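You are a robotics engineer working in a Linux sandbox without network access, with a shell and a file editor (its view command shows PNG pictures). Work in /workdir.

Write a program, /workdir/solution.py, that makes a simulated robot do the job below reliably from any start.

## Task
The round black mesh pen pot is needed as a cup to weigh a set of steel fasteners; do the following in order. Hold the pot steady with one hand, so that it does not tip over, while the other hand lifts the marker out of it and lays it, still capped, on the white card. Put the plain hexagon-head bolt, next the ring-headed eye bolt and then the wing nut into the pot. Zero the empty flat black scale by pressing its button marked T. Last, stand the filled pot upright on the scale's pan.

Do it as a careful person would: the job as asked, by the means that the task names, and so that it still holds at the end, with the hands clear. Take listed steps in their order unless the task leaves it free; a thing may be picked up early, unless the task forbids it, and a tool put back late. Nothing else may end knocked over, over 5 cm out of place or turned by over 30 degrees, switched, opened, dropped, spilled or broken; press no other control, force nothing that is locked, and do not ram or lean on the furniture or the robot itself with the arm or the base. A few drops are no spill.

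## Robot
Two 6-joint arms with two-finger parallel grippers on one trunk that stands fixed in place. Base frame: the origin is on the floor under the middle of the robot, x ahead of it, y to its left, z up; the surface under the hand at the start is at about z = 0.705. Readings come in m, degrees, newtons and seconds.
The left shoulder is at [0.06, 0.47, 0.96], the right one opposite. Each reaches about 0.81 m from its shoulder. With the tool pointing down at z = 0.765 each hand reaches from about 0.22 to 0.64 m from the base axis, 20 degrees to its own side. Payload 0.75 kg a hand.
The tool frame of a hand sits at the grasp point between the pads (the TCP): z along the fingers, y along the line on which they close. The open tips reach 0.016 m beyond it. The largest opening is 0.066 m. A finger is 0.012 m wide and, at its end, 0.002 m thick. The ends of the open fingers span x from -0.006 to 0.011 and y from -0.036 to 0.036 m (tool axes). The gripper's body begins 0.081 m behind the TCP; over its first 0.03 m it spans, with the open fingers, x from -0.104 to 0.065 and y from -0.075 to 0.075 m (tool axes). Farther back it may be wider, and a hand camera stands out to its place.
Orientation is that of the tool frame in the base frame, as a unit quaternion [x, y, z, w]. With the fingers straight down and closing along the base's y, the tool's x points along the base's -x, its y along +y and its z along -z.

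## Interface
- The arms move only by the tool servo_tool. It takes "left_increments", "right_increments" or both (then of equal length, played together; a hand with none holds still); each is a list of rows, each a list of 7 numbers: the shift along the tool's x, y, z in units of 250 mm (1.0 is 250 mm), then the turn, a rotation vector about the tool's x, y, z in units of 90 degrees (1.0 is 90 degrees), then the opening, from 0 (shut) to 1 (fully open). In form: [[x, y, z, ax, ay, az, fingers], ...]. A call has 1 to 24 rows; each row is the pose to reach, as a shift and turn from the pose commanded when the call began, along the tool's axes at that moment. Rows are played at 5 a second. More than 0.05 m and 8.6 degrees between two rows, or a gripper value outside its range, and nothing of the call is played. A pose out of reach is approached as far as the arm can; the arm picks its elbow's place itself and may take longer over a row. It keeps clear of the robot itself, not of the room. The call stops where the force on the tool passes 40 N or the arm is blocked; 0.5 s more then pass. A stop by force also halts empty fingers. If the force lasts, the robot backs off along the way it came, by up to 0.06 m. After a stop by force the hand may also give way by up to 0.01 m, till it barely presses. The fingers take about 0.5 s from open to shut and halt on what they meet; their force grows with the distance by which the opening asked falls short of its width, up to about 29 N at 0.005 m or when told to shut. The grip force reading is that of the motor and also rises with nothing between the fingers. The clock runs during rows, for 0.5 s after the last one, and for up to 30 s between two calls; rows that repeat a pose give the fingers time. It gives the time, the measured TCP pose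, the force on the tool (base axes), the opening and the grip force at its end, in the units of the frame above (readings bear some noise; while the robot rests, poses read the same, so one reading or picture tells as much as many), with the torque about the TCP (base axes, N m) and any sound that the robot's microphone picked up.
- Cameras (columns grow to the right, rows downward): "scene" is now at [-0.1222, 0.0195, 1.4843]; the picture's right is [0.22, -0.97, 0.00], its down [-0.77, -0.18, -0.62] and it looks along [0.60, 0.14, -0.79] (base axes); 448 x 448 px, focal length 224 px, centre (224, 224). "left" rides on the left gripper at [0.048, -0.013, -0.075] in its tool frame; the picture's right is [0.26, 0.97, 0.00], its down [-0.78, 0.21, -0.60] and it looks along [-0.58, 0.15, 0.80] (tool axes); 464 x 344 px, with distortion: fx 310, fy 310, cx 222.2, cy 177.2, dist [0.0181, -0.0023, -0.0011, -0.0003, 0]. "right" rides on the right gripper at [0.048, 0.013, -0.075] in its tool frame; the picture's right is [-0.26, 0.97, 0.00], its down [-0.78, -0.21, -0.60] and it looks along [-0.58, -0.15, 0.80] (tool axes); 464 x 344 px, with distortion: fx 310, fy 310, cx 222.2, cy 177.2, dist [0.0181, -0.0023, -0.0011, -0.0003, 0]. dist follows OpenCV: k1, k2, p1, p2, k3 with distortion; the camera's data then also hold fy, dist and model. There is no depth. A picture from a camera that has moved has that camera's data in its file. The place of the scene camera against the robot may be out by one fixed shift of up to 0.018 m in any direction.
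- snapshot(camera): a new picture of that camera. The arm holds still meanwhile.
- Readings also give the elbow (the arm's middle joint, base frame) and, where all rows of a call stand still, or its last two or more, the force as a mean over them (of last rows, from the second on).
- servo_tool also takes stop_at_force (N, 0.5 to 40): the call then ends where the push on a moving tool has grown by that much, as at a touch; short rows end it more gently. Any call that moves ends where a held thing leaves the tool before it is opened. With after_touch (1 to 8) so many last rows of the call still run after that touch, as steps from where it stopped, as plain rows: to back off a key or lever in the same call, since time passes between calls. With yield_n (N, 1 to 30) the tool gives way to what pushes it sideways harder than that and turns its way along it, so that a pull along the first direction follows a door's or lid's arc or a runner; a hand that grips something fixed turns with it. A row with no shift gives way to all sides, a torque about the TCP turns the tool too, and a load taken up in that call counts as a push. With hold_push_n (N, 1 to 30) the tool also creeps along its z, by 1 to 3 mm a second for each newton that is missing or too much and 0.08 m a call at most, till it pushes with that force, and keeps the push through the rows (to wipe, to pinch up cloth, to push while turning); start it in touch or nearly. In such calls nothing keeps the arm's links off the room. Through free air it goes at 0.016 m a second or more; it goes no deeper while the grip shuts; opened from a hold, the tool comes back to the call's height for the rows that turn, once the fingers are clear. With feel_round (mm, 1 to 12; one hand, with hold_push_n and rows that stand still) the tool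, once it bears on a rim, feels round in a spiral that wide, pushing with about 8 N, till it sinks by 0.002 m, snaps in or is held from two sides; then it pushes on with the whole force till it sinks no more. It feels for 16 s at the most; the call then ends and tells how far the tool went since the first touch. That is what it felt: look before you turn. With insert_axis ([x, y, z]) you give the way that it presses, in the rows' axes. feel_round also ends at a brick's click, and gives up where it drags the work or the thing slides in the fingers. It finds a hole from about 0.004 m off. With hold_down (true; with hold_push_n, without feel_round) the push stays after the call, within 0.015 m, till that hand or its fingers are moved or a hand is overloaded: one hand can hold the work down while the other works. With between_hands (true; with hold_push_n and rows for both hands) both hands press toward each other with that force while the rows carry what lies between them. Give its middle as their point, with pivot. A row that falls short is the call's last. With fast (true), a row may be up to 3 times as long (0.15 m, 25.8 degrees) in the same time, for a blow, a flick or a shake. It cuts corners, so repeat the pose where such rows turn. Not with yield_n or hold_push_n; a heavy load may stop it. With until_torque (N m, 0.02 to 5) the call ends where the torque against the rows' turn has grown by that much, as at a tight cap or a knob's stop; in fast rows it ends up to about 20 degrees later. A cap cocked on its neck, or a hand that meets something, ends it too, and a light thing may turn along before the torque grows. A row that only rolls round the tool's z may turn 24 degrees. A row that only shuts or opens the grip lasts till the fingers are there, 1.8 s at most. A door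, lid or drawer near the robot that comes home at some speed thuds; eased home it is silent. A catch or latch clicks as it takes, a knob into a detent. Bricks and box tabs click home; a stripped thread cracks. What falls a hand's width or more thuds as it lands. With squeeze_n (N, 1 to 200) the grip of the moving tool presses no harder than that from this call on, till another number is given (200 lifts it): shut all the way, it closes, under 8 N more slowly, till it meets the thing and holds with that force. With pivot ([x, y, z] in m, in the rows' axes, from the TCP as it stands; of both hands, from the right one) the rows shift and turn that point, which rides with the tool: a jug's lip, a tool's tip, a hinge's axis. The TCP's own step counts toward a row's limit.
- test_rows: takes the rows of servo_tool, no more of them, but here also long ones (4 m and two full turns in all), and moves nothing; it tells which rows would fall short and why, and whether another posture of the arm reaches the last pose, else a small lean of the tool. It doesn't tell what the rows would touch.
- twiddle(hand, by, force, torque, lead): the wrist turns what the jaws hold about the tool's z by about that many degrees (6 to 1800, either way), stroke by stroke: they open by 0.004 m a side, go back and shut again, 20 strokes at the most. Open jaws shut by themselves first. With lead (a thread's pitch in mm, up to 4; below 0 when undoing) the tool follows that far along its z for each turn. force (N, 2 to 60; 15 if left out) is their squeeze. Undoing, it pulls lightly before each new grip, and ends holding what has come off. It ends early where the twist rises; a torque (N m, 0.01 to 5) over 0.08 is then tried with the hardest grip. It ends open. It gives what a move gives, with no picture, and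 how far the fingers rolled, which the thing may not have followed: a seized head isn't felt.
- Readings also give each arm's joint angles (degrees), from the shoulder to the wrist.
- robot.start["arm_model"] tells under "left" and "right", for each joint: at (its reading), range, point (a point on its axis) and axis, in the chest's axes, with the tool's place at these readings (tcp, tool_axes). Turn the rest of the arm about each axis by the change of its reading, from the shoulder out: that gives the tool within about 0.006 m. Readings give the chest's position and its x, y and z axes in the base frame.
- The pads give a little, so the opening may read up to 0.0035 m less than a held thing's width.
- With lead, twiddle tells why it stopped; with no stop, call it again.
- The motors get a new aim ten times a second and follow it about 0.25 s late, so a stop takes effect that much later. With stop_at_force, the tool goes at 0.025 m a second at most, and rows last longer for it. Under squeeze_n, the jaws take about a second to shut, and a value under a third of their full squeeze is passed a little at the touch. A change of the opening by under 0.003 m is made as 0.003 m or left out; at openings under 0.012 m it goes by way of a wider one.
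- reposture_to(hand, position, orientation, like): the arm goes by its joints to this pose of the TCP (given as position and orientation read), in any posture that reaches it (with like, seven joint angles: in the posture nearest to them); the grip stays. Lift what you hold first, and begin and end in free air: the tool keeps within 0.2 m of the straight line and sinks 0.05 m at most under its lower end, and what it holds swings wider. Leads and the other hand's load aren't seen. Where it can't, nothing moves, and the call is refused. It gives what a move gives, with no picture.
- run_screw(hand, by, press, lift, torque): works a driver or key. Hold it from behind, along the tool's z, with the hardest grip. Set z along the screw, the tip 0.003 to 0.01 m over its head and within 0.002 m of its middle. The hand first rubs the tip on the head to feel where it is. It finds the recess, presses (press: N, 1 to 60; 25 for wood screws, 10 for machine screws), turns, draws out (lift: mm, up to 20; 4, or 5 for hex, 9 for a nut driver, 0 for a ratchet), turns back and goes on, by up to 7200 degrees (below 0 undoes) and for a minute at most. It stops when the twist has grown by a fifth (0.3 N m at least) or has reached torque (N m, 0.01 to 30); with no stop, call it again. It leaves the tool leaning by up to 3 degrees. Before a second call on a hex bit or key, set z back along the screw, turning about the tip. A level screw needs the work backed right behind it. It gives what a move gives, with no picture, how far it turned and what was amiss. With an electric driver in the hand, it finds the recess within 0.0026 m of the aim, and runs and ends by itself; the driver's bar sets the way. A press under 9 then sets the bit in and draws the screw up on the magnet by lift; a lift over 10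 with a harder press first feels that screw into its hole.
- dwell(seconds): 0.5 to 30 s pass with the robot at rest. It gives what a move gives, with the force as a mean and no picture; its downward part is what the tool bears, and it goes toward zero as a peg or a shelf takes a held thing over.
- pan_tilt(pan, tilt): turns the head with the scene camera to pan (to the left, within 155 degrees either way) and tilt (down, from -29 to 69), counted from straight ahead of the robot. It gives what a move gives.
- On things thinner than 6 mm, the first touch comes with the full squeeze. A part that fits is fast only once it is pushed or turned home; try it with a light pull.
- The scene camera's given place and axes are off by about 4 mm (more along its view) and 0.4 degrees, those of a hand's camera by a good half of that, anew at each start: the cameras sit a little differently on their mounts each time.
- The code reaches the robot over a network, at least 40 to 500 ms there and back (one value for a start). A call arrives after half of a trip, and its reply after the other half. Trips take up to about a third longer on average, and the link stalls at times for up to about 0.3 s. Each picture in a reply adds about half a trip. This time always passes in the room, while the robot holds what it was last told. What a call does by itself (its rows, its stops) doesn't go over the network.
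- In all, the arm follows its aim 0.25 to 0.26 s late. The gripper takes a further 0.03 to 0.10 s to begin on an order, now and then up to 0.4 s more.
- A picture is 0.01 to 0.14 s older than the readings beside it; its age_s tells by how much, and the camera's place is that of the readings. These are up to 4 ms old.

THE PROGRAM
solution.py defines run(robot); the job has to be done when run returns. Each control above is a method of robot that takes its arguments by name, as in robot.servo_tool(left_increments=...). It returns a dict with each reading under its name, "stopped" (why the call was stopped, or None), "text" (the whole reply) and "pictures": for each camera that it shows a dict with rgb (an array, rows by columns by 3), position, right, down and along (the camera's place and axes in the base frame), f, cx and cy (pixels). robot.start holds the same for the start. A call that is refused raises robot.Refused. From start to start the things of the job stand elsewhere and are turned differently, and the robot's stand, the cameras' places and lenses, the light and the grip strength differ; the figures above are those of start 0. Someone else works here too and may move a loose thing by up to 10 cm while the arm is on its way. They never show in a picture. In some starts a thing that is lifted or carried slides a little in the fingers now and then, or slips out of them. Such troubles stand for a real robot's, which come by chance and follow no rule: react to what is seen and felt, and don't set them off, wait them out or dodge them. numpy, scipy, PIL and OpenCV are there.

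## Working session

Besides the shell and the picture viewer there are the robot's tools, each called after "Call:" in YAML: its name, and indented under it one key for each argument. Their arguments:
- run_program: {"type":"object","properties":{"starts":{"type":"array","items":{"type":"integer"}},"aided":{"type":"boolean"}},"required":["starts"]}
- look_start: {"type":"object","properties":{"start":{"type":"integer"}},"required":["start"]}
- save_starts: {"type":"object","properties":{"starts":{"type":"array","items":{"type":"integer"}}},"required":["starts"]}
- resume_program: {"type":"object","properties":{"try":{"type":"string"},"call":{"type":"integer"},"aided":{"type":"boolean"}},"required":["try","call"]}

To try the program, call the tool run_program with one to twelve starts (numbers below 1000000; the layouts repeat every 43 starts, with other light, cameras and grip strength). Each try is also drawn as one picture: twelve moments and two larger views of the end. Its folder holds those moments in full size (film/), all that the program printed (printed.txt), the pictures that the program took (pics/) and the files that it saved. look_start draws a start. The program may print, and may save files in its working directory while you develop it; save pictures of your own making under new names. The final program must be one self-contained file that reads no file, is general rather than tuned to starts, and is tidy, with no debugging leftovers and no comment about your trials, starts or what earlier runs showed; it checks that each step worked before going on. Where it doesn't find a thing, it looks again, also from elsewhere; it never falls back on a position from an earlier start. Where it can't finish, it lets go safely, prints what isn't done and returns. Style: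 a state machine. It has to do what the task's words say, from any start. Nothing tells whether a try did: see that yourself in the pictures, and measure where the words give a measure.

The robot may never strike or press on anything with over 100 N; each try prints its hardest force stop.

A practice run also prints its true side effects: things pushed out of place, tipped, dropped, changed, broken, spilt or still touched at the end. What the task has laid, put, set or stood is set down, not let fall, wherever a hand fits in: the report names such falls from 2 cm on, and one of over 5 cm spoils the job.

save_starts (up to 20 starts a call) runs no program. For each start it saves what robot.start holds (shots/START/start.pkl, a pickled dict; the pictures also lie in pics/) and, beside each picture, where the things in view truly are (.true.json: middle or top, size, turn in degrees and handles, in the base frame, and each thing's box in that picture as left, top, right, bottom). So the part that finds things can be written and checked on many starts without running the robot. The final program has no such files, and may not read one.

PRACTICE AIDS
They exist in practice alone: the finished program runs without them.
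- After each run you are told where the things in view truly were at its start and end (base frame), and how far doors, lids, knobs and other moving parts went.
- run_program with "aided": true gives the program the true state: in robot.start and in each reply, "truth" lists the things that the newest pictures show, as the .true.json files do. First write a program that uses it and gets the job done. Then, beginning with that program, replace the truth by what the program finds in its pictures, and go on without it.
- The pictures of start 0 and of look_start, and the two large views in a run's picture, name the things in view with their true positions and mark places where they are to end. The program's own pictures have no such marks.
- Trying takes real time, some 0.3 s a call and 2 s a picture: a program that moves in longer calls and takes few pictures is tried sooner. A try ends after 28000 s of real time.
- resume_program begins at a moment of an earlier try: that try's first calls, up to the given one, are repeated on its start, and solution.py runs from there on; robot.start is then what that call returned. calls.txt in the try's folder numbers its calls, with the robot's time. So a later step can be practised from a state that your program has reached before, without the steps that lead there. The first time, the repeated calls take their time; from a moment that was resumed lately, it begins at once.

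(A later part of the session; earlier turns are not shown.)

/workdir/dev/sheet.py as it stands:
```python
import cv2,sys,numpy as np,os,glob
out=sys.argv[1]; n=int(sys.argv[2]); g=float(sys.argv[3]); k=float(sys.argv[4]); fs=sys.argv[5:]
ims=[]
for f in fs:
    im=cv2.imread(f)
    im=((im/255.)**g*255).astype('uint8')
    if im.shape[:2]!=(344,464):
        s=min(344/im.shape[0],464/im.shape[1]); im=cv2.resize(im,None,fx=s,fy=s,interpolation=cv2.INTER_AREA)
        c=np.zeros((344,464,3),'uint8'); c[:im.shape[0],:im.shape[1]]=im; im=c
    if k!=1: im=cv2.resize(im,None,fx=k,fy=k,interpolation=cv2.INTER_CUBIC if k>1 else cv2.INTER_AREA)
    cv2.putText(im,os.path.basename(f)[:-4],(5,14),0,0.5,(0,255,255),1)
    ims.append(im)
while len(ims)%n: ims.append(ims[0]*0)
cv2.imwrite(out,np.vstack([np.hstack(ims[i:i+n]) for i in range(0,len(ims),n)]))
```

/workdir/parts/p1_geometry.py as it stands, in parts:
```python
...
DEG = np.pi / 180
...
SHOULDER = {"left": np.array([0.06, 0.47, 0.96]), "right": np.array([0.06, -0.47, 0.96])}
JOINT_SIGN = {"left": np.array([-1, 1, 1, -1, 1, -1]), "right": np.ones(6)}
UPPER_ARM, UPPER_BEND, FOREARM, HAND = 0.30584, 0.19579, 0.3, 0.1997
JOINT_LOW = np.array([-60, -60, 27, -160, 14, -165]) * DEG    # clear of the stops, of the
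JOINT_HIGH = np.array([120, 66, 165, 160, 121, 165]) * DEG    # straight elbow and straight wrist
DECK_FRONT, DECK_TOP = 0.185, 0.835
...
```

```bash
cd /workdir; cat dev/x2.py dev/x3.py; cat dev/cal.py dev/cal2.py
```

```text
def run(robot):
    x=X(robot);rng=np.random.default_rng(1)
    T={t['name']:t for t in robot.start['truth']}
    c=np.array(T['parts scale']['centre'])
    for h,o in(('left','right'),('right','left')):
        sg=1 if o=='left' else -1
        x.joint(o,ik(o,np.array([0.3,0.42*sg,1.05]),down(0,10)))
        n=0
        while n<22:
            p=np.array([rng.uniform(0.25,0.55),c[1]+rng.uniform(-0.25,0.2),rng.uniform(0.9,1.06)])
            if p[1]*sg>0.15:continue
            R=Rot.from_rotvec(np.r_[rng.uniform(-.7,.7,2),0]).as_matrix()@down(rng.uniform(-180,180))
            q=ik(h,p,R)
            if q is None or q[2]<0.5 or not(0.4<q[4]<2.1) or abs(q[3])>1.3 or abs(q[5])>2.6 or q[1]>1.1:continue
            cam=p+R@[0.048,0,-0.075];d=R.T@(c-cam);d/=np.linalg.norm(d)
            if d@[-0.42,0,0.907]<0.985 or (c-cam)[2]/np.linalg.norm(c-cam)>-0.7:continue
            q0=ik(h,*x.cmd[h])
            if min(fk(h,q0+(q-q0)*t)[0][2] for t in np.linspace(0,1,9))<0.89:continue
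            x.joint(h,q,hold=2);x.snap(h);n+=1
    x.save()
OFF={'left':np.radians([0.85,-0.84,0.57,-0.83,0.37,-0.09]),'right':np.radians([-0.15,-0.15,0,0.97,-0.4,1.43])}
def rd(h,p,R):
    q=ik(h,np.array(p,float),R);assert q is not None,(h,p);return fk(h,q-OFF[h])
def true(x,h):return fk(h,x.q(h)+OFF[h])
def settle(x,h,p,R,n=4,g=None,step=0.02,**kw):
    pr,Rr=rd(h,p,R);x.line(h,pr,Rr,g,step=step,**kw);qd=ik(h,pr,Rr)
    for i in range(n):
        e=(x.meas(h)[0]-pr)*1e3;print('    ',h,'err',e.round(1))
        if np.abs(e).max()<1.5:break
        x.line(h,*fk(h,ik(h,*x.cmd[h])+qd-x.q(h)))
def jgo(x,h,p,R,g=None):x.joint(h,ik(h,*rd(h,p,R)),g)
def grip(x,h,w,**kw):x.play(h,[x.cmd[h]],w/0.066,hold=3,say=True,**kw)
def show(x,h,*names):
    x.snap(h)
    for n in names:
        t=x.truth.get(n);print('   ',n,t and {k:t[k] for k in('centre','yaw','tilt','foot_top_z','now') if k in t})
def run(robot):
    x=X(robot);A=np.array;up=A([0,0,1.])
    pot=A([0.45,-0.05,0.803])
    # left pinches the wall
    az=np.radians(40);n=A([np.cos(az),np.sin(az),0]);t=np.cross(up,n)
    z=-(t*np.sin(0.7)+up*np.cos(0.7));R=frame(z,t);tip=pot+n*0.038-up*0.018-t*0.008;P=tip-z*0.016
    jgo(x,'right',[0.3,-0.25,0.95],down(45,10))
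    jgo(x,'left',P+up*0.08,R,0.4);show(x,'left')
    settle(x,'left',P+up*0.04,R);settle(x,'left',P,R);grip(x,'left',0);show(x,'left','pen pot','marker')
    # marker
    u=A([-0.407,0,0.9135]);G=A([0.419,-0.05,0.816])+u*0.008
    z=-A([np.cos(0.6)*np.cos(-1.9),np.cos(0.6)*np.sin(-1.9),np.sin(0.6)]);R=frame(z,-u);print('alpha',np.degrees(np.arccos(-z@u)))
    P=G-z*0.008
    jgo(x,'right',P-z*0.09+up*0.02,R,0.7);show(x,'right');settle(x,'right',P-z*0.04,R);show(x,'right');settle(x,'right',P,R);show(x,'right');grip(x,'right',0)
    show(x,'scene','pen pot','marker','marker cap')
    ut=R.T@u;gt=R.T@(G-P)
    x.line('right',*rd('right',P+u*0.135,R),step=0.015,say=True);show(x,'right','pen pot','marker','marker cap');show(x,'scene')
    yaw=np.radians(85+180);u2=A([np.cos(yaw),np.sin(yaw),0]);y2=np.cross(up,u2)
    for s in(1,-1):
        R2=np.c_[u2,s*y2,np.cross(u2,s*y2)]@np.c_[ut,[0,1,0],np.cross(ut,[0,1,0])].T
        if R2[2,2]<0:break
    P2=A([0.273,0.011,0.718])+u2*0.054-R2@gt
    jgo(x,'right',P2+up*0.15,R2);settle(x,'right',P2+up*0.03,R2);show(x,'right','marker','marker cap');settle(x,'right',P2,R2,step=0.008);show(x,'right','marker','marker cap')
    grip(x,'right',0.04);show(x,'right','marker','marker cap');x.line('right',*rd('right',P2+up*0.15,R2));show(x,'right','marker','marker cap')
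    grip(x,'left',0.025);p,R=x.cmd['left'];x.line('left',p+up*0.1,R);jgo(x,'left',[0.35,0.25,0.95],down(-40,0))
    for name,c,yaw,zt,dep in[('bolt',[0.295,-0.119],72,0.707,0.0),('eye bolt',[0.399,-0.202],-25,0.706,-0.02),('wing nut',[0.537,-0.042],87,0.707,0.03)]:
        R=down(yaw,0 if name!='wing nut' else 0,0 if name!='wing nut' else -20)
        if name=='wing nut':R=frame([0.05,0.45,-1],[-np.cos(np.radians(yaw)),-np.sin(np.radians(yaw)),0])
        P=A([*c,zt])-R[:,2]*0.016
        jgo(x,'right',P+up*0.16,R,0.45);settle(x,'right',P+up*0.03,R);show(x,'right',name);settle(x,'right',P,R,step=0.008);show(x,'right',name);grip(x,'right',0)
        x.line('right',*rd('right',P+up*0.17,R),say=True);show(x,'right',name)
        R=down(45,5);P=pot+up*(0.016-dep)
        jgo(x,'right',pot+up*0.07,R);settle(x,'right',P,R,step=0.01);show(x,'right',name,'pen pot')
        grip(x,'right',x.last['right_width']+0.008);x.line('right',*rd('right',pot+up*0.08,R));grip(x,'right',0.06);show(x,'right',name,'pen pot')
    jgo(x,'right',[0.3,-0.25,0.95],down(45,10))
    R=down(-45,0);P=A([0.334,0.125,0.726+0.016])
    jgo(x,'left',P+up*0.1,R,0);settle(x,'left',P+up*0.012,R);show(x,'left')
    for i in range(8):
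        p,Rc=x.cmd['left'];x.line('left',p-up*0.003,Rc,say=True)
    show(x,'left','parts scale tare button');x.line('left',p+up*0.15,Rc,1);show(x,'left')
    az=np.radians(40);n=A([np.cos(az),np.sin(az),0]);t=np.cross(up,n)
    z=-(t*np.sin(0.5)+up*np.cos(0.5));R=frame(z,t);tip=pot+n*0.038-up*0.022-t*0.008;P=tip-z*0.016
    jgo(x,'left',P+up*0.08,R,0.4);settle(x,'left',P,R);grip(x,'left',0);show(x,'left','pen pot')
    x.line('left',*rd('left',P+up*0.05,R),step=0.01,say=True);show(x,'left','pen pot')
    P=P+A([0.438,0.18,0.803+0.018])-pot
    settle(x,'left',P+up*0.025,R);show(x,'left','pen pot');settle(x,'left',P,R,step=0.005);show(x,'left','pen pot')
    grip(x,'left',0.025);p,R=x.cmd['left'];x.line('left',p+up*0.1,R);jgo(x,'left',[0.25,0.2,0.95],down(0,-10),1);show(x,'left','pen pot')
    x.save()
import sys;sys.path.insert(0,'dev')
from vis import *
from xlib import *
from scipy.optimize import least_squares
np.set_printoptions(precision=2,suppress=True,linewidth=200)
def rect(c,yaw,a,b,z,r=0,step=0.006):
    P=[];N=[]
    for s in(-1,1):
        for t in np.arange(-b+r+step/2,b-r,step):P.append([s*a,t]);N.append([s,0])
        for t in np.arange(-a+r+step/2,a-r,step):P.append([t,s*b]);N.append([0,s])
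    R=Rz(yaw);P=np.c_[P,np.full(len(P),z)]@R.T+[c[0],c[1],0];return P,np.c_[N,np.zeros(len(N))]@R.T
def model(T,cam):
    out=[]
    s=T['parts scale'];yaw=np.radians(s['yaw']+90);c=np.array(s['centre'])
    P,N=rect(c,yaw,0.11,0.085,0.723,0.02);k=((cam-P)*N).sum(1)<0.0
    out.append((P[k],N[k],1,0))
    P,N=rect(c+Rz(yaw)@[-0.086,0,0],yaw,0.013,0.031,0.723,0.002,0.004);out.append((P,N,-1,1))
    s=T['test card'];P,N=rect(s['centre'],np.radians(s['yaw']),0.0635,0.038,0.707,0.003);out.append((P,N,-1,2))
    s=T['pen pot'];a=np.linspace(0,2*np.pi,40,endpoint=False);N=np.c_[np.cos(a),np.sin(a),0*a];P=N*0.04+[*s['centre'][:2],0.802]
    d=cam-P;k=(d*N).sum(1)<-0.3*np.linalg.norm(d[:,:2],axis=1);out.append((P[k],N[k],1,3))
    return np.vstack([o[0] for o in out]),np.vstack([o[1] for o in out]),np.concatenate([[o[2]]*len(o[0]) for o in out]),np.concatenate([[o[3]]*len(o[0]) for o in out])
def normals(p,P,N,pose):
    uv=proj(p,P,pose);t=proj(p,P+1e-3*np.cross([0,0,1],N),pose)-uv;o=proj(p,P+1e-3*N,pose)-uv
    n=np.c_[t[:,1],-t[:,0]];n/=np.linalg.norm(n,axis=1)[:,None]+1e-12;return uv,n*np.sign((n*o).sum(1))[:,None]
def track(p,mask,T):
    g=cv2.GaussianBlur(np.sqrt(p['rgb'].astype('f4').mean(2)/255),(0,0),0.8)
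    gx=cv2.Sobel(g,-1,1,0)/8*(1-mask);gy=cv2.Sobel(g,-1,0,1)/8*(1-mask)
    t0,R0=p['position'],camR(p);P,N,pol,kind=model(T,t0)
    G=[np.pad(cv2.GaussianBlur(a,(0,0),1.2),((60,60),(60,60))) for a in(gx,gy)]
    best=(-1,)
    sh=np.stack(np.meshgrid(np.arange(-40,41,2),np.arange(-40,41,2)),-1).reshape(-1,2)
    for roll in np.radians(np.arange(-6,6.1,1.5)):
        pose=(t0,R0@Rz(roll));uv,n=normals(p,P,N,pose);k=(uv>-15).all(1)&(uv<[479,359]).all(1)
        I=(np.round(uv[k]).astype(int)[None]+sh[:,None]+60);n2=n[k]*pol[k,None]
        sc=np.clip(G[0][I[...,1],I[...,0]]*n2[:,0]+G[1][I[...,1],I[...,0]]*n2[:,1],-0.005,0.012).sum(1)
        if sc.max()>best[0]:best=(sc.max(),roll,sh[sc.argmax()],uv[k].mean(0))
    _,roll,d,m=best
    a=np.r_[(m-[p['cx'],p['cy']])/310,1];b=np.r_[(m+d-[p['cx'],p['cy']])/310,1]
    w=np.cross(b/np.linalg.norm(b),a/np.linalg.norm(a))
    pose=(t0,R0@Rz(roll)@Rot.from_rotvec(w).as_matrix())
    for rng in(8,5,3,3):
        uv,n=normals(p,P,N,pose);s=np.arange(-rng,rng+.1,0.25)
        X=uv[:,None]+s[None,:,None]*n[:,None]
        f=lambda im,cv=0:map_coordinates(im,[X[...,1],X[...,0]],order=1,cval=cv)
        pr=(f(gx)*n[:,:1]+f(gy)*n[:,1:])*pol[:,None];j=pr.argmax(1)
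        ok=(pr.max(1)>0.006)&(j>0)&(j<len(s)-1)&(f(mask,1).max(1)==0)
        U=uv+s[j][:,None]*n
        def mk(x):return(t0+x[:3],R0@Rot.from_rotvec(x[3:]).as_matrix())
        r=least_squares(lambda x:np.r_[((proj(p,P[ok],mk(x))-U[ok])*n[ok]).sum(1),x[:3]/0.01,x[3:]/0.05],np.r_[pose[0]-t0,Rot.from_matrix(R0.T@pose[1]).as_rotvec()],loss='cauchy',f_scale=0.7,x_scale=0.01)
        pose=mk(r.x)
    e=r.fun[:-6];good=np.abs(e)<1.5
    return dict(P=P[ok][good],U=U[ok][good],n=n[ok][good],kind=kind[ok][good],N=N[ok][good],pose=pose,frac=good.mean(),rms=e[good].std())
if __name__=='__main__':
  for run in sys.argv[1:]:
    S=snaps(run+'/log.pkl');T={t['name']:t for t in pickle.load(open(run+'/log.pkl','rb'))[0][1]['truth']}
    D=[]
    for h,p,r,_,c,prev in S:
        m=finger_mask(p,*tool(r,h),r[h+'_width'],16)
        o=track(p,m,T);o.update(h=h,p={k:v for k,v in p.items() if k!='rgb'},q=np.radians(r[h+'_joint angles'])[[0,1,3,4,5,6]]*SG[h],qc=ik(h,*c[h]),qp=np.radians(prev[h+'_joint angles'])[[0,1,3,4,5,6]]*SG[h],F=r[h+'_ft_force'],M=r[h+'_moment']);D.append(o)
    print([(len(o['P']),round(float(o['frac']),2),round(float(o['rms']),2)) for o in D])
    pickle.dump(D,open(run+'/edges.pkl','wb'))
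from cal import *
for run in sys.argv[1:]:
  D0=pickle.load(open(run+'/edges.pkl','rb'))
  for h in('left','right'):
    D=[o for o in D0 if o['h']==h and len(o['P'])>50 and o['frac']>0.7]
    def pose(o,dq,m=np.zeros(6)):
        p0,R0=fk(h,o['q']);p1,R1=fk(h,o['q']+dq)
        return p1+R1@(R0.T@(o['p']['position']-p0)+m[:3]),R1@Rot.from_rotvec(m[3:]).as_matrix()@R0.T@camR(o['p'])
    def res(o,ps):return((proj(o['p'],o['P'],ps)-o['U'])*o['n']).sum(1)
    r=least_squares(lambda x:np.concatenate([res(o,pose(o,x)) for o in D]),np.zeros(6),x_scale=.01)
    print(run,h,len(D),'none',np.concatenate([res(o,pose(o,np.zeros(6))) for o in D]).std().round(2),'offsets',np.degrees(r.x),'rms',r.fun.std().round(2))
    r=least_squares(lambda x:np.concatenate([res(o,pose(o,x[:6],x[6:])) for o in D]+[x[6:9]/0.002*5,x[9:]/0.004*5]),np.zeros(12),x_scale=.01)
    print('   with mount',np.degrees(r.x[:6]),r.x[6:9]*1e3,np.degrees(r.x[9:]),'rms',r.fun[:-6].std().round(2))
    X=r.x;E=[]
    for o in D:
        r=least_squares(lambda x:np.r_[res(o,pose(o,X[:6]+x,X[6:])),x/0.01],np.zeros(6),x_scale=.01);E.append(np.degrees(r.x))
        o['dq']=np.degrees(r.x+X[:6])
    E=np.array(E);print('   per-picture sd',E.std(0))
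    Q=np.degrees([o['qc']-o['q'] for o in D]);print('   cmd-read mean',Q.mean(0),'sd',Q.std(0),'corr',np.array([np.corrcoef(E[:,j],Q[:,j])[0,1] for j in range(6)]))
    pickle.dump(D,open(run+f'/dq_{h}.pkl','wb'))
```

```bash
cd /workdir; P=runs/007_start9/pics; python3 dev/sheet.py dev/s.png 4 0.7 1 $P/004_left.png $P/012_left.png $P/016_right.png $P/019_right.png $P/023_right.png $P/027_right.png $P/035_right.png $P/043_right.png $P/055_right.png $P/062_right.png $P/076_right.png $P/081_right.png $P/089_right.png $P/102_right.png $P/110_right.png $P/130_right.png
```

```text
(no output)
```

View /workdir/dev/s.png

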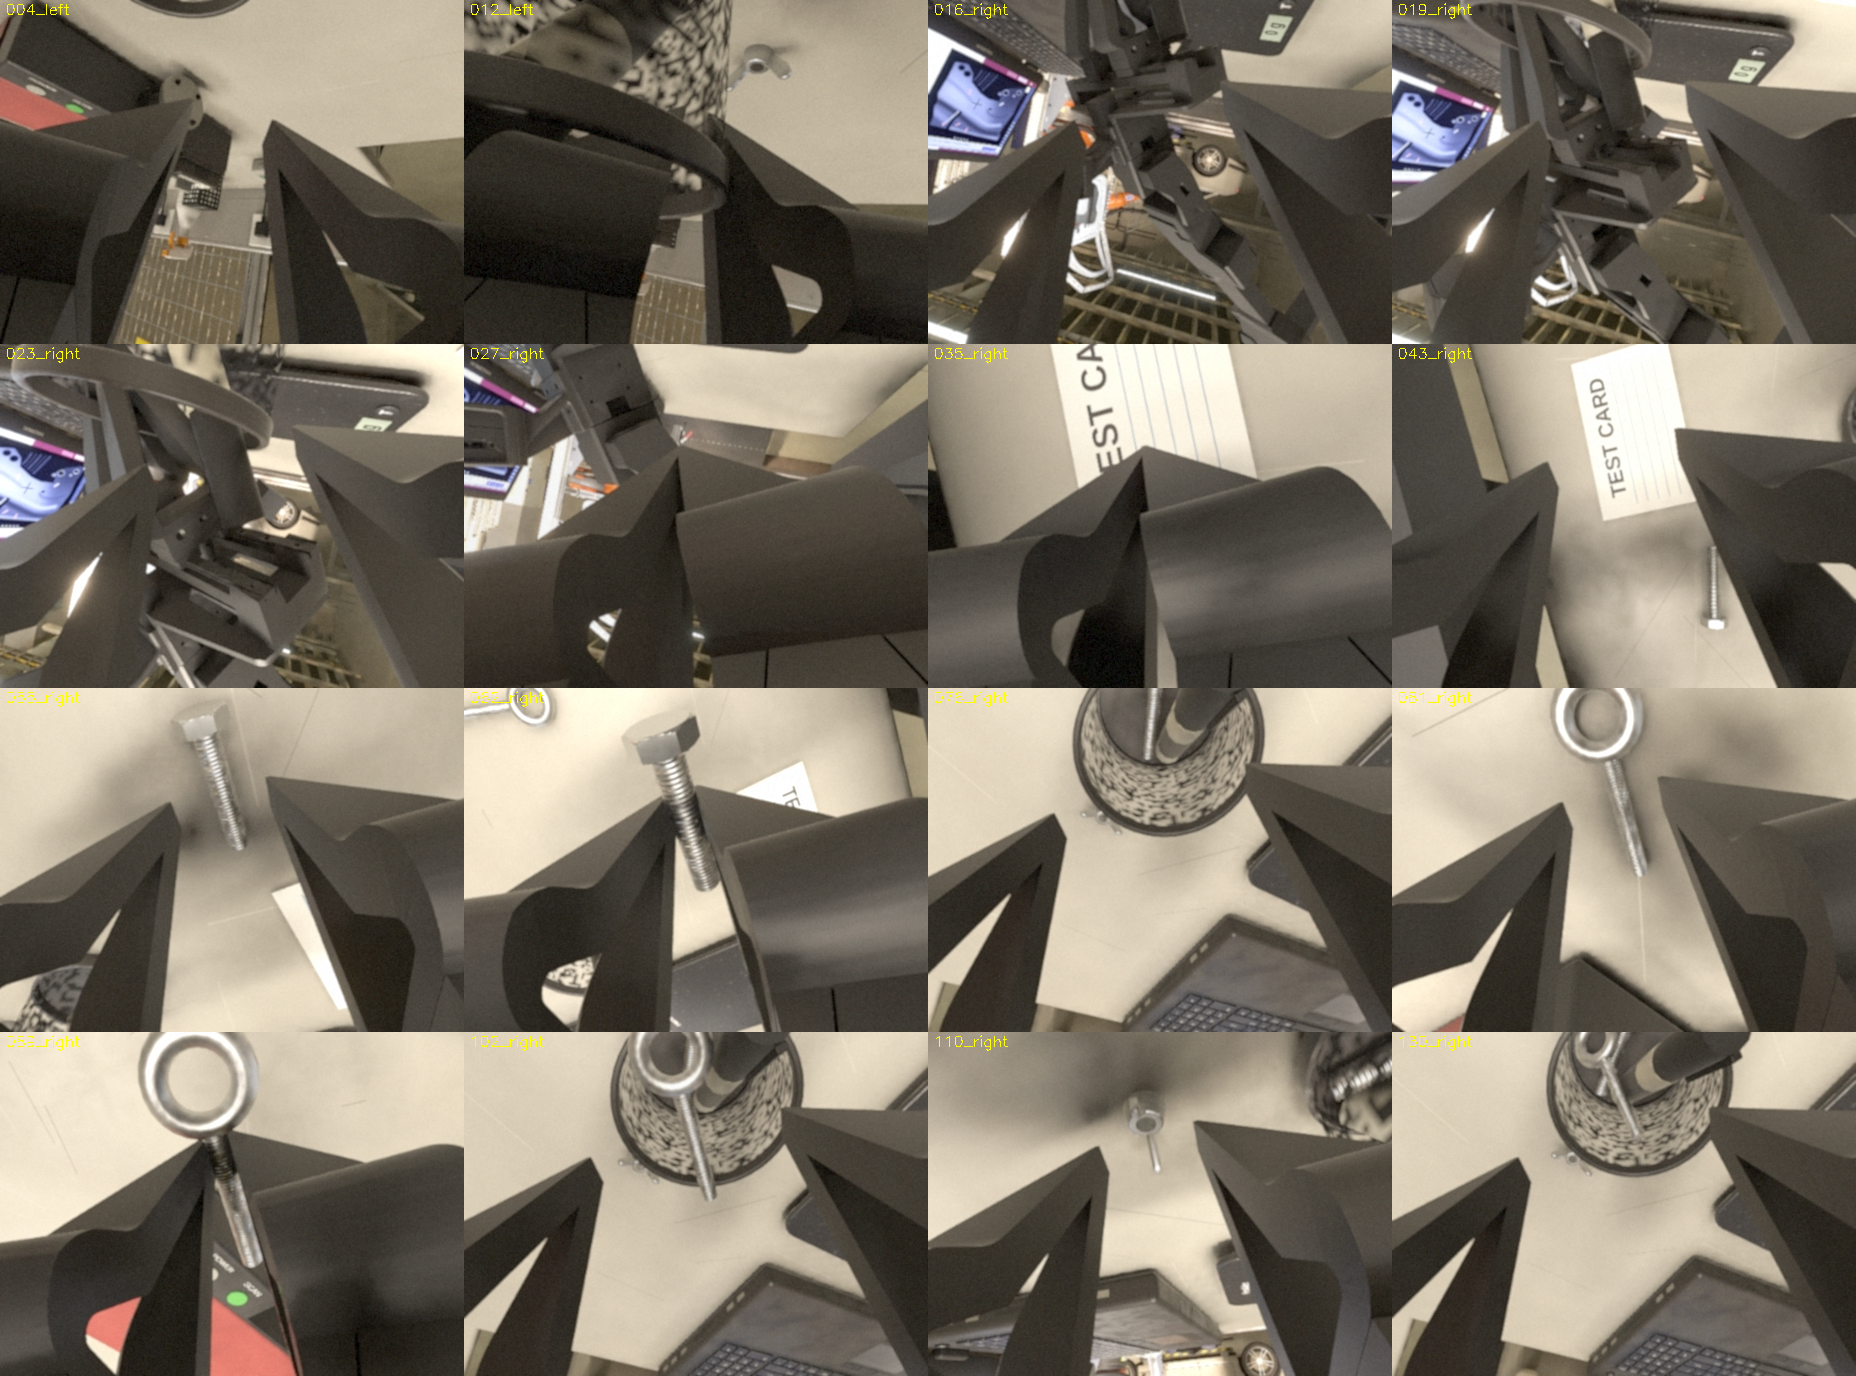

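```bash
cd /workdir; python3 - <<'E'
import pickle
d=pickle.load(open('shots/0/start.pkl','rb'))
for s in('left','right'):
    m=d['arm_model'][s]
    print(s,{k:(v if k!='joints' else [(j['at'],j['range']) for j in v]) for k,v in m.items()} if isinstance(m,dict) else m)
print([k for k in d])
L=pickle.load(open('runs/007_start9/log.pkl','rb'))
print(L[3][1]['text']); print([ (t['name']) for t in L[4][1].get('truth',[])]); print(L[4][1].keys())
E
cat runs/007_start9/calls.txt | head -5; cat dev/vis.py | head -40
```

```text
left {'at': [50.55, 9.8, 0.0, 84.84, 0.01, 86.0, 50.52], 'range': [[-175.0, 175.0], [-104.0, 70.0], [0.0, 0.0], [2.0, 178.0], [-175.0, 175.0], [-105.0, 126.0], [-175.0, 175.0]], 'point': [[0.06, 0.47, -0.048], [0.06, 0.47, 0.0], [0.06, 0.47, 0.0], [0.1297, 0.3853, 0.2855], [0.2564, 0.2313, 0.2693], [0.3197, 0.1544, 0.2612], [0.319, 0.1553, 0.1565]], 'axis': [[0.0, 0.0, -1.0], [0.7722, 0.6354, 0.0], [0.0, 0.0, 0.0], [0.7722, 0.6354, 0.0], [-0.6333, 0.7696, 0.0809], [0.7721, 0.6354, -0.0001], [0.0073, -0.0086, 0.9999]], 'slides': [False, False, False, False, False, False, False], 'tcp': [0.3184, 0.1561, 0.0615], 'tool_axes': [[-1.0, -0.0003, 0.0065], [-0.0003, 1.0, 0.0086], [-0.0065, 0.0086, -0.9999]]}
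right {'at': [61.15, 21.99, 0.0, 59.68, 0.05, 99.1, 61.09], 'range': [[-175.0, 175.0], [-104.0, 70.0], [0.0, 0.0], [2.0, 178.0], [-175.0, 175.0], [-105.0, 126.0], [-175.0, 175.0]], 'point': [[0.06, -0.47, -0.0481], [0.06, -0.47, 0.0], [0.06, -0.47, 0.0], [0.1409, -0.3232, 0.2559], [0.2364, -0.1499, 0.2848], [0.2841, -0.0632, 0.2993], [0.2833, -0.0644, 0.1946]], 'axis': [[0.0, 0.0, 1.0], [-0.8759, 0.4826, 0.0], [0.0, 0.0, 0.0], [-0.8759, 0.4826, 0.0], [0.4775, 0.8666, 0.1448], [-0.8759, 0.4824, 0.0009], [-0.0073, -0.0115, -0.9999]], 'slides': [False, False, False, False, False, False, False], 'tcp': [0.2827, -0.0655, 0.0996], 'tool_axes': [[-1.0, -0.0003, 0.0066], [-0.0004, 0.9999, -0.0115], [-0.0066, -0.0115, -0.9999]]}
['stopped', 'text', 'clock', 'left_position', 'left_orientation', 'left_ft_force', 'left_moment', 'left_width', 'left_gripper_force', 'left_joint angles', 'left_elbow', 'right_position', 'right_orientation', 'right_ft_force', 'right_moment', 'right_width', 'right_gripper_force', 'right_joint angles', 'right_elbow', 'chest position', 'chest axes', 'head pan, tilt', 'pictures', 'arm_model']
taken
['pen pot', 'marker', 'test card', 'bolt', 'eye bolt', 'wing nut', 'parts scale tare button', 'parts scale pan', 'marker cap', 'parts scale', 'scanner power key', 'scanner scan key', 'battery latch', 'battery pack', 'red scanner panel']
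dict_keys(['stopped', 'text', 'clock', 'left_position', 'left_orientation', 'left_ft_force', 'left_moment', 'left_width', 'left_gripper_force', 'left_joint angles', 'left_elbow', 'right_position', 'right_orientation', 'right_ft_force', 'right_moment', 'right_width', 'right_gripper_force', 'right_joint angles', 'right_elbow', "left joints allow a turn about the tool's z of", 'chest position', 'chest axes', 'head pan, tilt', 'truth', 'pictures'])
1 2.4 s servo_tool
2 5.9 s servo_tool
3 6.3 s snapshot
4 8.4 s servo_tool
5 9.9 s servo_tool
import numpy as np,cv2,pickle
from scipy.spatial.transform import Rotation as Rot
def camR(p):return Rot.from_matrix(np.array([p['right'],p['down'],p['along']]).T).as_matrix()
def proj(p,P,pose=None):
    t,R=pose if pose is not None else (p['position'],camR(p))
    Q=(P-t)@R;z=np.maximum(Q[...,2],1e-3);x=Q[...,0]/z;y=Q[...,1]/z
    k1,k2,p1,p2,_=p.get('dist',np.zeros(5));r2=np.minimum(x*x+y*y,4);s=1+k1*r2+k2*r2*r2
    xd=x*s+2*p1*x*y+p2*(r2+2*x*x);yd=y*s+p1*(r2+2*y*y)+2*p2*x*y
    return np.stack([p['f']*xd+p['cx'],p.get('fy',p['f'])*yd+p['cy']],-1)
def ortho(p,z,c,half,res,pose=None):
    xs=c[0]-np.arange(-half,half,res); ys=c[1]-np.arange(-half,half,res)
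    X,Y=np.meshgrid(xs,ys,indexing='ij')
    uv=proj(p,np.stack([X,Y,np.full_like(X,z)],-1),pose).astype('f4')
    return cv2.remap(p['rgb'][:,:,::-1],uv[...,0],uv[...,1],cv2.INTER_CUBIC)
def snaps(f):
    L=pickle.load(open(f,'rb'));out=[];last=L[0][1];prev=None
    for t,r,c in L:
        if t=='snap':
            h=list(r['pictures'])[0];out.append((h,r['pictures'][h],last,{t['name']:t for t in r.get('truth',[])},c,prev))
        else:prev=last;last=r
    return out
from scipy.ndimage import map_coordinates
# finger sections: z, x0, x1, y inner, y outer
FING=np.array([[0.016,-0.0035,0.0085,0.0,0.002],[-0.012,-0.014,0.014,0.002,0.012],[-0.032,-0.022,0.018,0.003,0.021],[-0.048,-0.028,0.023,0.004,0.026],[-0.060,-0.034,0.034,0.005,0.028],[-0.075,-0.036,0.036,0.005,0.028]])
def finger_mask(p,tp,tR,w,grow=4):
    m=np.zeros(p['rgb'].shape[:2],'uint8')
    for s in(-1,1):
        for a,b in zip(FING,FING[1:]):
            P=np.array([[x,s*(y+w/2*1.05),r[0]] for r in(a,b) for x in r[1:3] for y in r[3:5]])
            Q=(P@tR.T+tp-p['position'])@camR(p)
            uv=Q[:,:2]/np.maximum(Q[:,2:],0.004)*p['f']+[p['cx'],p['cy']]
            cv2.fillConvexPoly(m,cv2.convexHull(np.round(uv).astype('i4')),1)
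    return cv2.dilate(m,np.ones((2*grow+1,)*2,'uint8')) if grow else m
def tool(r,h):return np.array(r[h+'_position']),Rot.from_quat(r[h+'_orientation']).as_matrix()
```

```bash
cd /workdir; cat dev/fing.py; python3 - <<'E'
import re
p='parts/p1_geometry.py';s=open(p).read()
s=s.replace('JOINT_SIGN = {"left": np.array([-1, 1, 1, -1, 1, -1]), "right": np.ones(6)}\n','')
s=s.replace('np.array([-60, -60, 27, -160, 14, -165]) * DEG    # clear','np.array([-110, -60, 27, -160, 14, -165]) * DEG   # clear').replace('np.array([120, 66, 165,','np.array([110, 66, 165,')
open(p,'w').write(s)
E
```

```text
import sys;sys.path.insert(0,'dev')
from vis import *
from scipy.optimize import least_squares
np.set_printoptions(precision=2,suppress=True,linewidth=200)
# silhouette lines of one finger: inner rear edge, tip edge, outer front edge
def lines(g,s):
    xa,xb,y,yo,xc,yc,xd,yd=g
    A=np.array([xa,s*y,0.016]);B=np.array([xb,s*y,0.016]);A2=np.array([xa,s*yo,0.016])
    return [(B,np.array([xc,s*yc,-0.02]),np.linspace(0.08,0.9,12)),(A,B,np.linspace(0.2,0.8,5)),(A2,np.array([xd,s*yd,-0.02]),np.linspace(0.08,0.6,10))]
def pts(g):
    P=[];T=[]
    for s in(-1,1):
        for a,b,t in lines(g,s):P.append(a+t[:,None]*(b-a));T.append(np.tile((b-a)/np.linalg.norm(b-a),(len(t),1)))
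    return np.vstack(P),np.vstack(T)
V=[]
for s in range(43):
    d=pickle.load(open(f'shots/{s}/start.pkl','rb'))
    for h in('left','right'):
        p=d['pictures'][h];tp,tR=tool(d,h)
        g=cv2.GaussianBlur(np.sqrt(p['rgb'].astype('f4').mean(2)/255),(0,0),0.8)
        V.append(dict(p=p,c=tR.T@(p['position']-tp),R=tR.T@camR(p),gx=cv2.Sobel(g,-1,1,0)/8,gy=cv2.Sobel(g,-1,0,1)/8,m=np.zeros(3)))
g=np.array([0.0085,-0.0035,0.0347,0.0365,-0.017,0.037,0.0155,0.049])
for rng in(22,12,6,4,3,3):
    for v in V:
        P,T=pts(g);pose=(v['c']+v['m'],v['R']);uv=proj(v['p'],P,pose);t=proj(v['p'],P+1e-3*T,pose)-uv
        n=np.c_[t[:,1],-t[:,0]];n/=np.linalg.norm(n,axis=1)[:,None]
        inside=proj(v['p'],np.c_[np.zeros(len(P)),np.sign(P[:,1])*0.042,np.full(len(P),-0.01)],pose);n*=-np.sign(((inside-uv)*n).sum(1))[:,None]
        s=np.arange(-rng,rng+.1,.25);X=uv[:,None]+s[None,:,None]*n[:,None];f=lambda im:map_coordinates(im,[X[...,1],X[...,0]],order=1)
        pr=f(v['gx'])*n[:,:1]+f(v['gy'])*n[:,1:];j=pr.argmax(1);v['ok']=(pr.max(1)>0.04)&(j>0)&(j<len(s)-1);v['U']=uv+s[j][:,None]*n;v['n']=n
    def res(v,g,m):return (((proj(v['p'],pts(g)[0],(v['c']+m,v['R']))-v['U'])*v['n']).sum(1))[v['ok']]
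    for it in range(4):
        for v in V:v['m']=least_squares(lambda m:np.r_[res(v,g,m),m/0.002],v['m'],loss='cauchy',x_scale=1e-3).x
        for k in(0,1):
            mean=np.mean([v['m'] for v in V[k::2]],0)
            if rng>3:
                for v in V[k::2]:v['m']=v['m']-mean
        g=least_squares(lambda g:np.concatenate([res(v,g,v['m']) for v in V]),g,loss='cauchy',x_scale=1e-3).x
    e=np.concatenate([res(v,g,v['m']) for v in V]);M=np.array([v['m'] for v in V])*1e3
    print(g*1e3,np.median(np.abs(e)).round(2),len(e),M[::2].mean(0),M[1::2].mean(0),M.std(0))
print(V[18]['m']*1e3,V[19]['m']*1e3,V[24]['m']*1e3,V[25]['m']*1e3)
```

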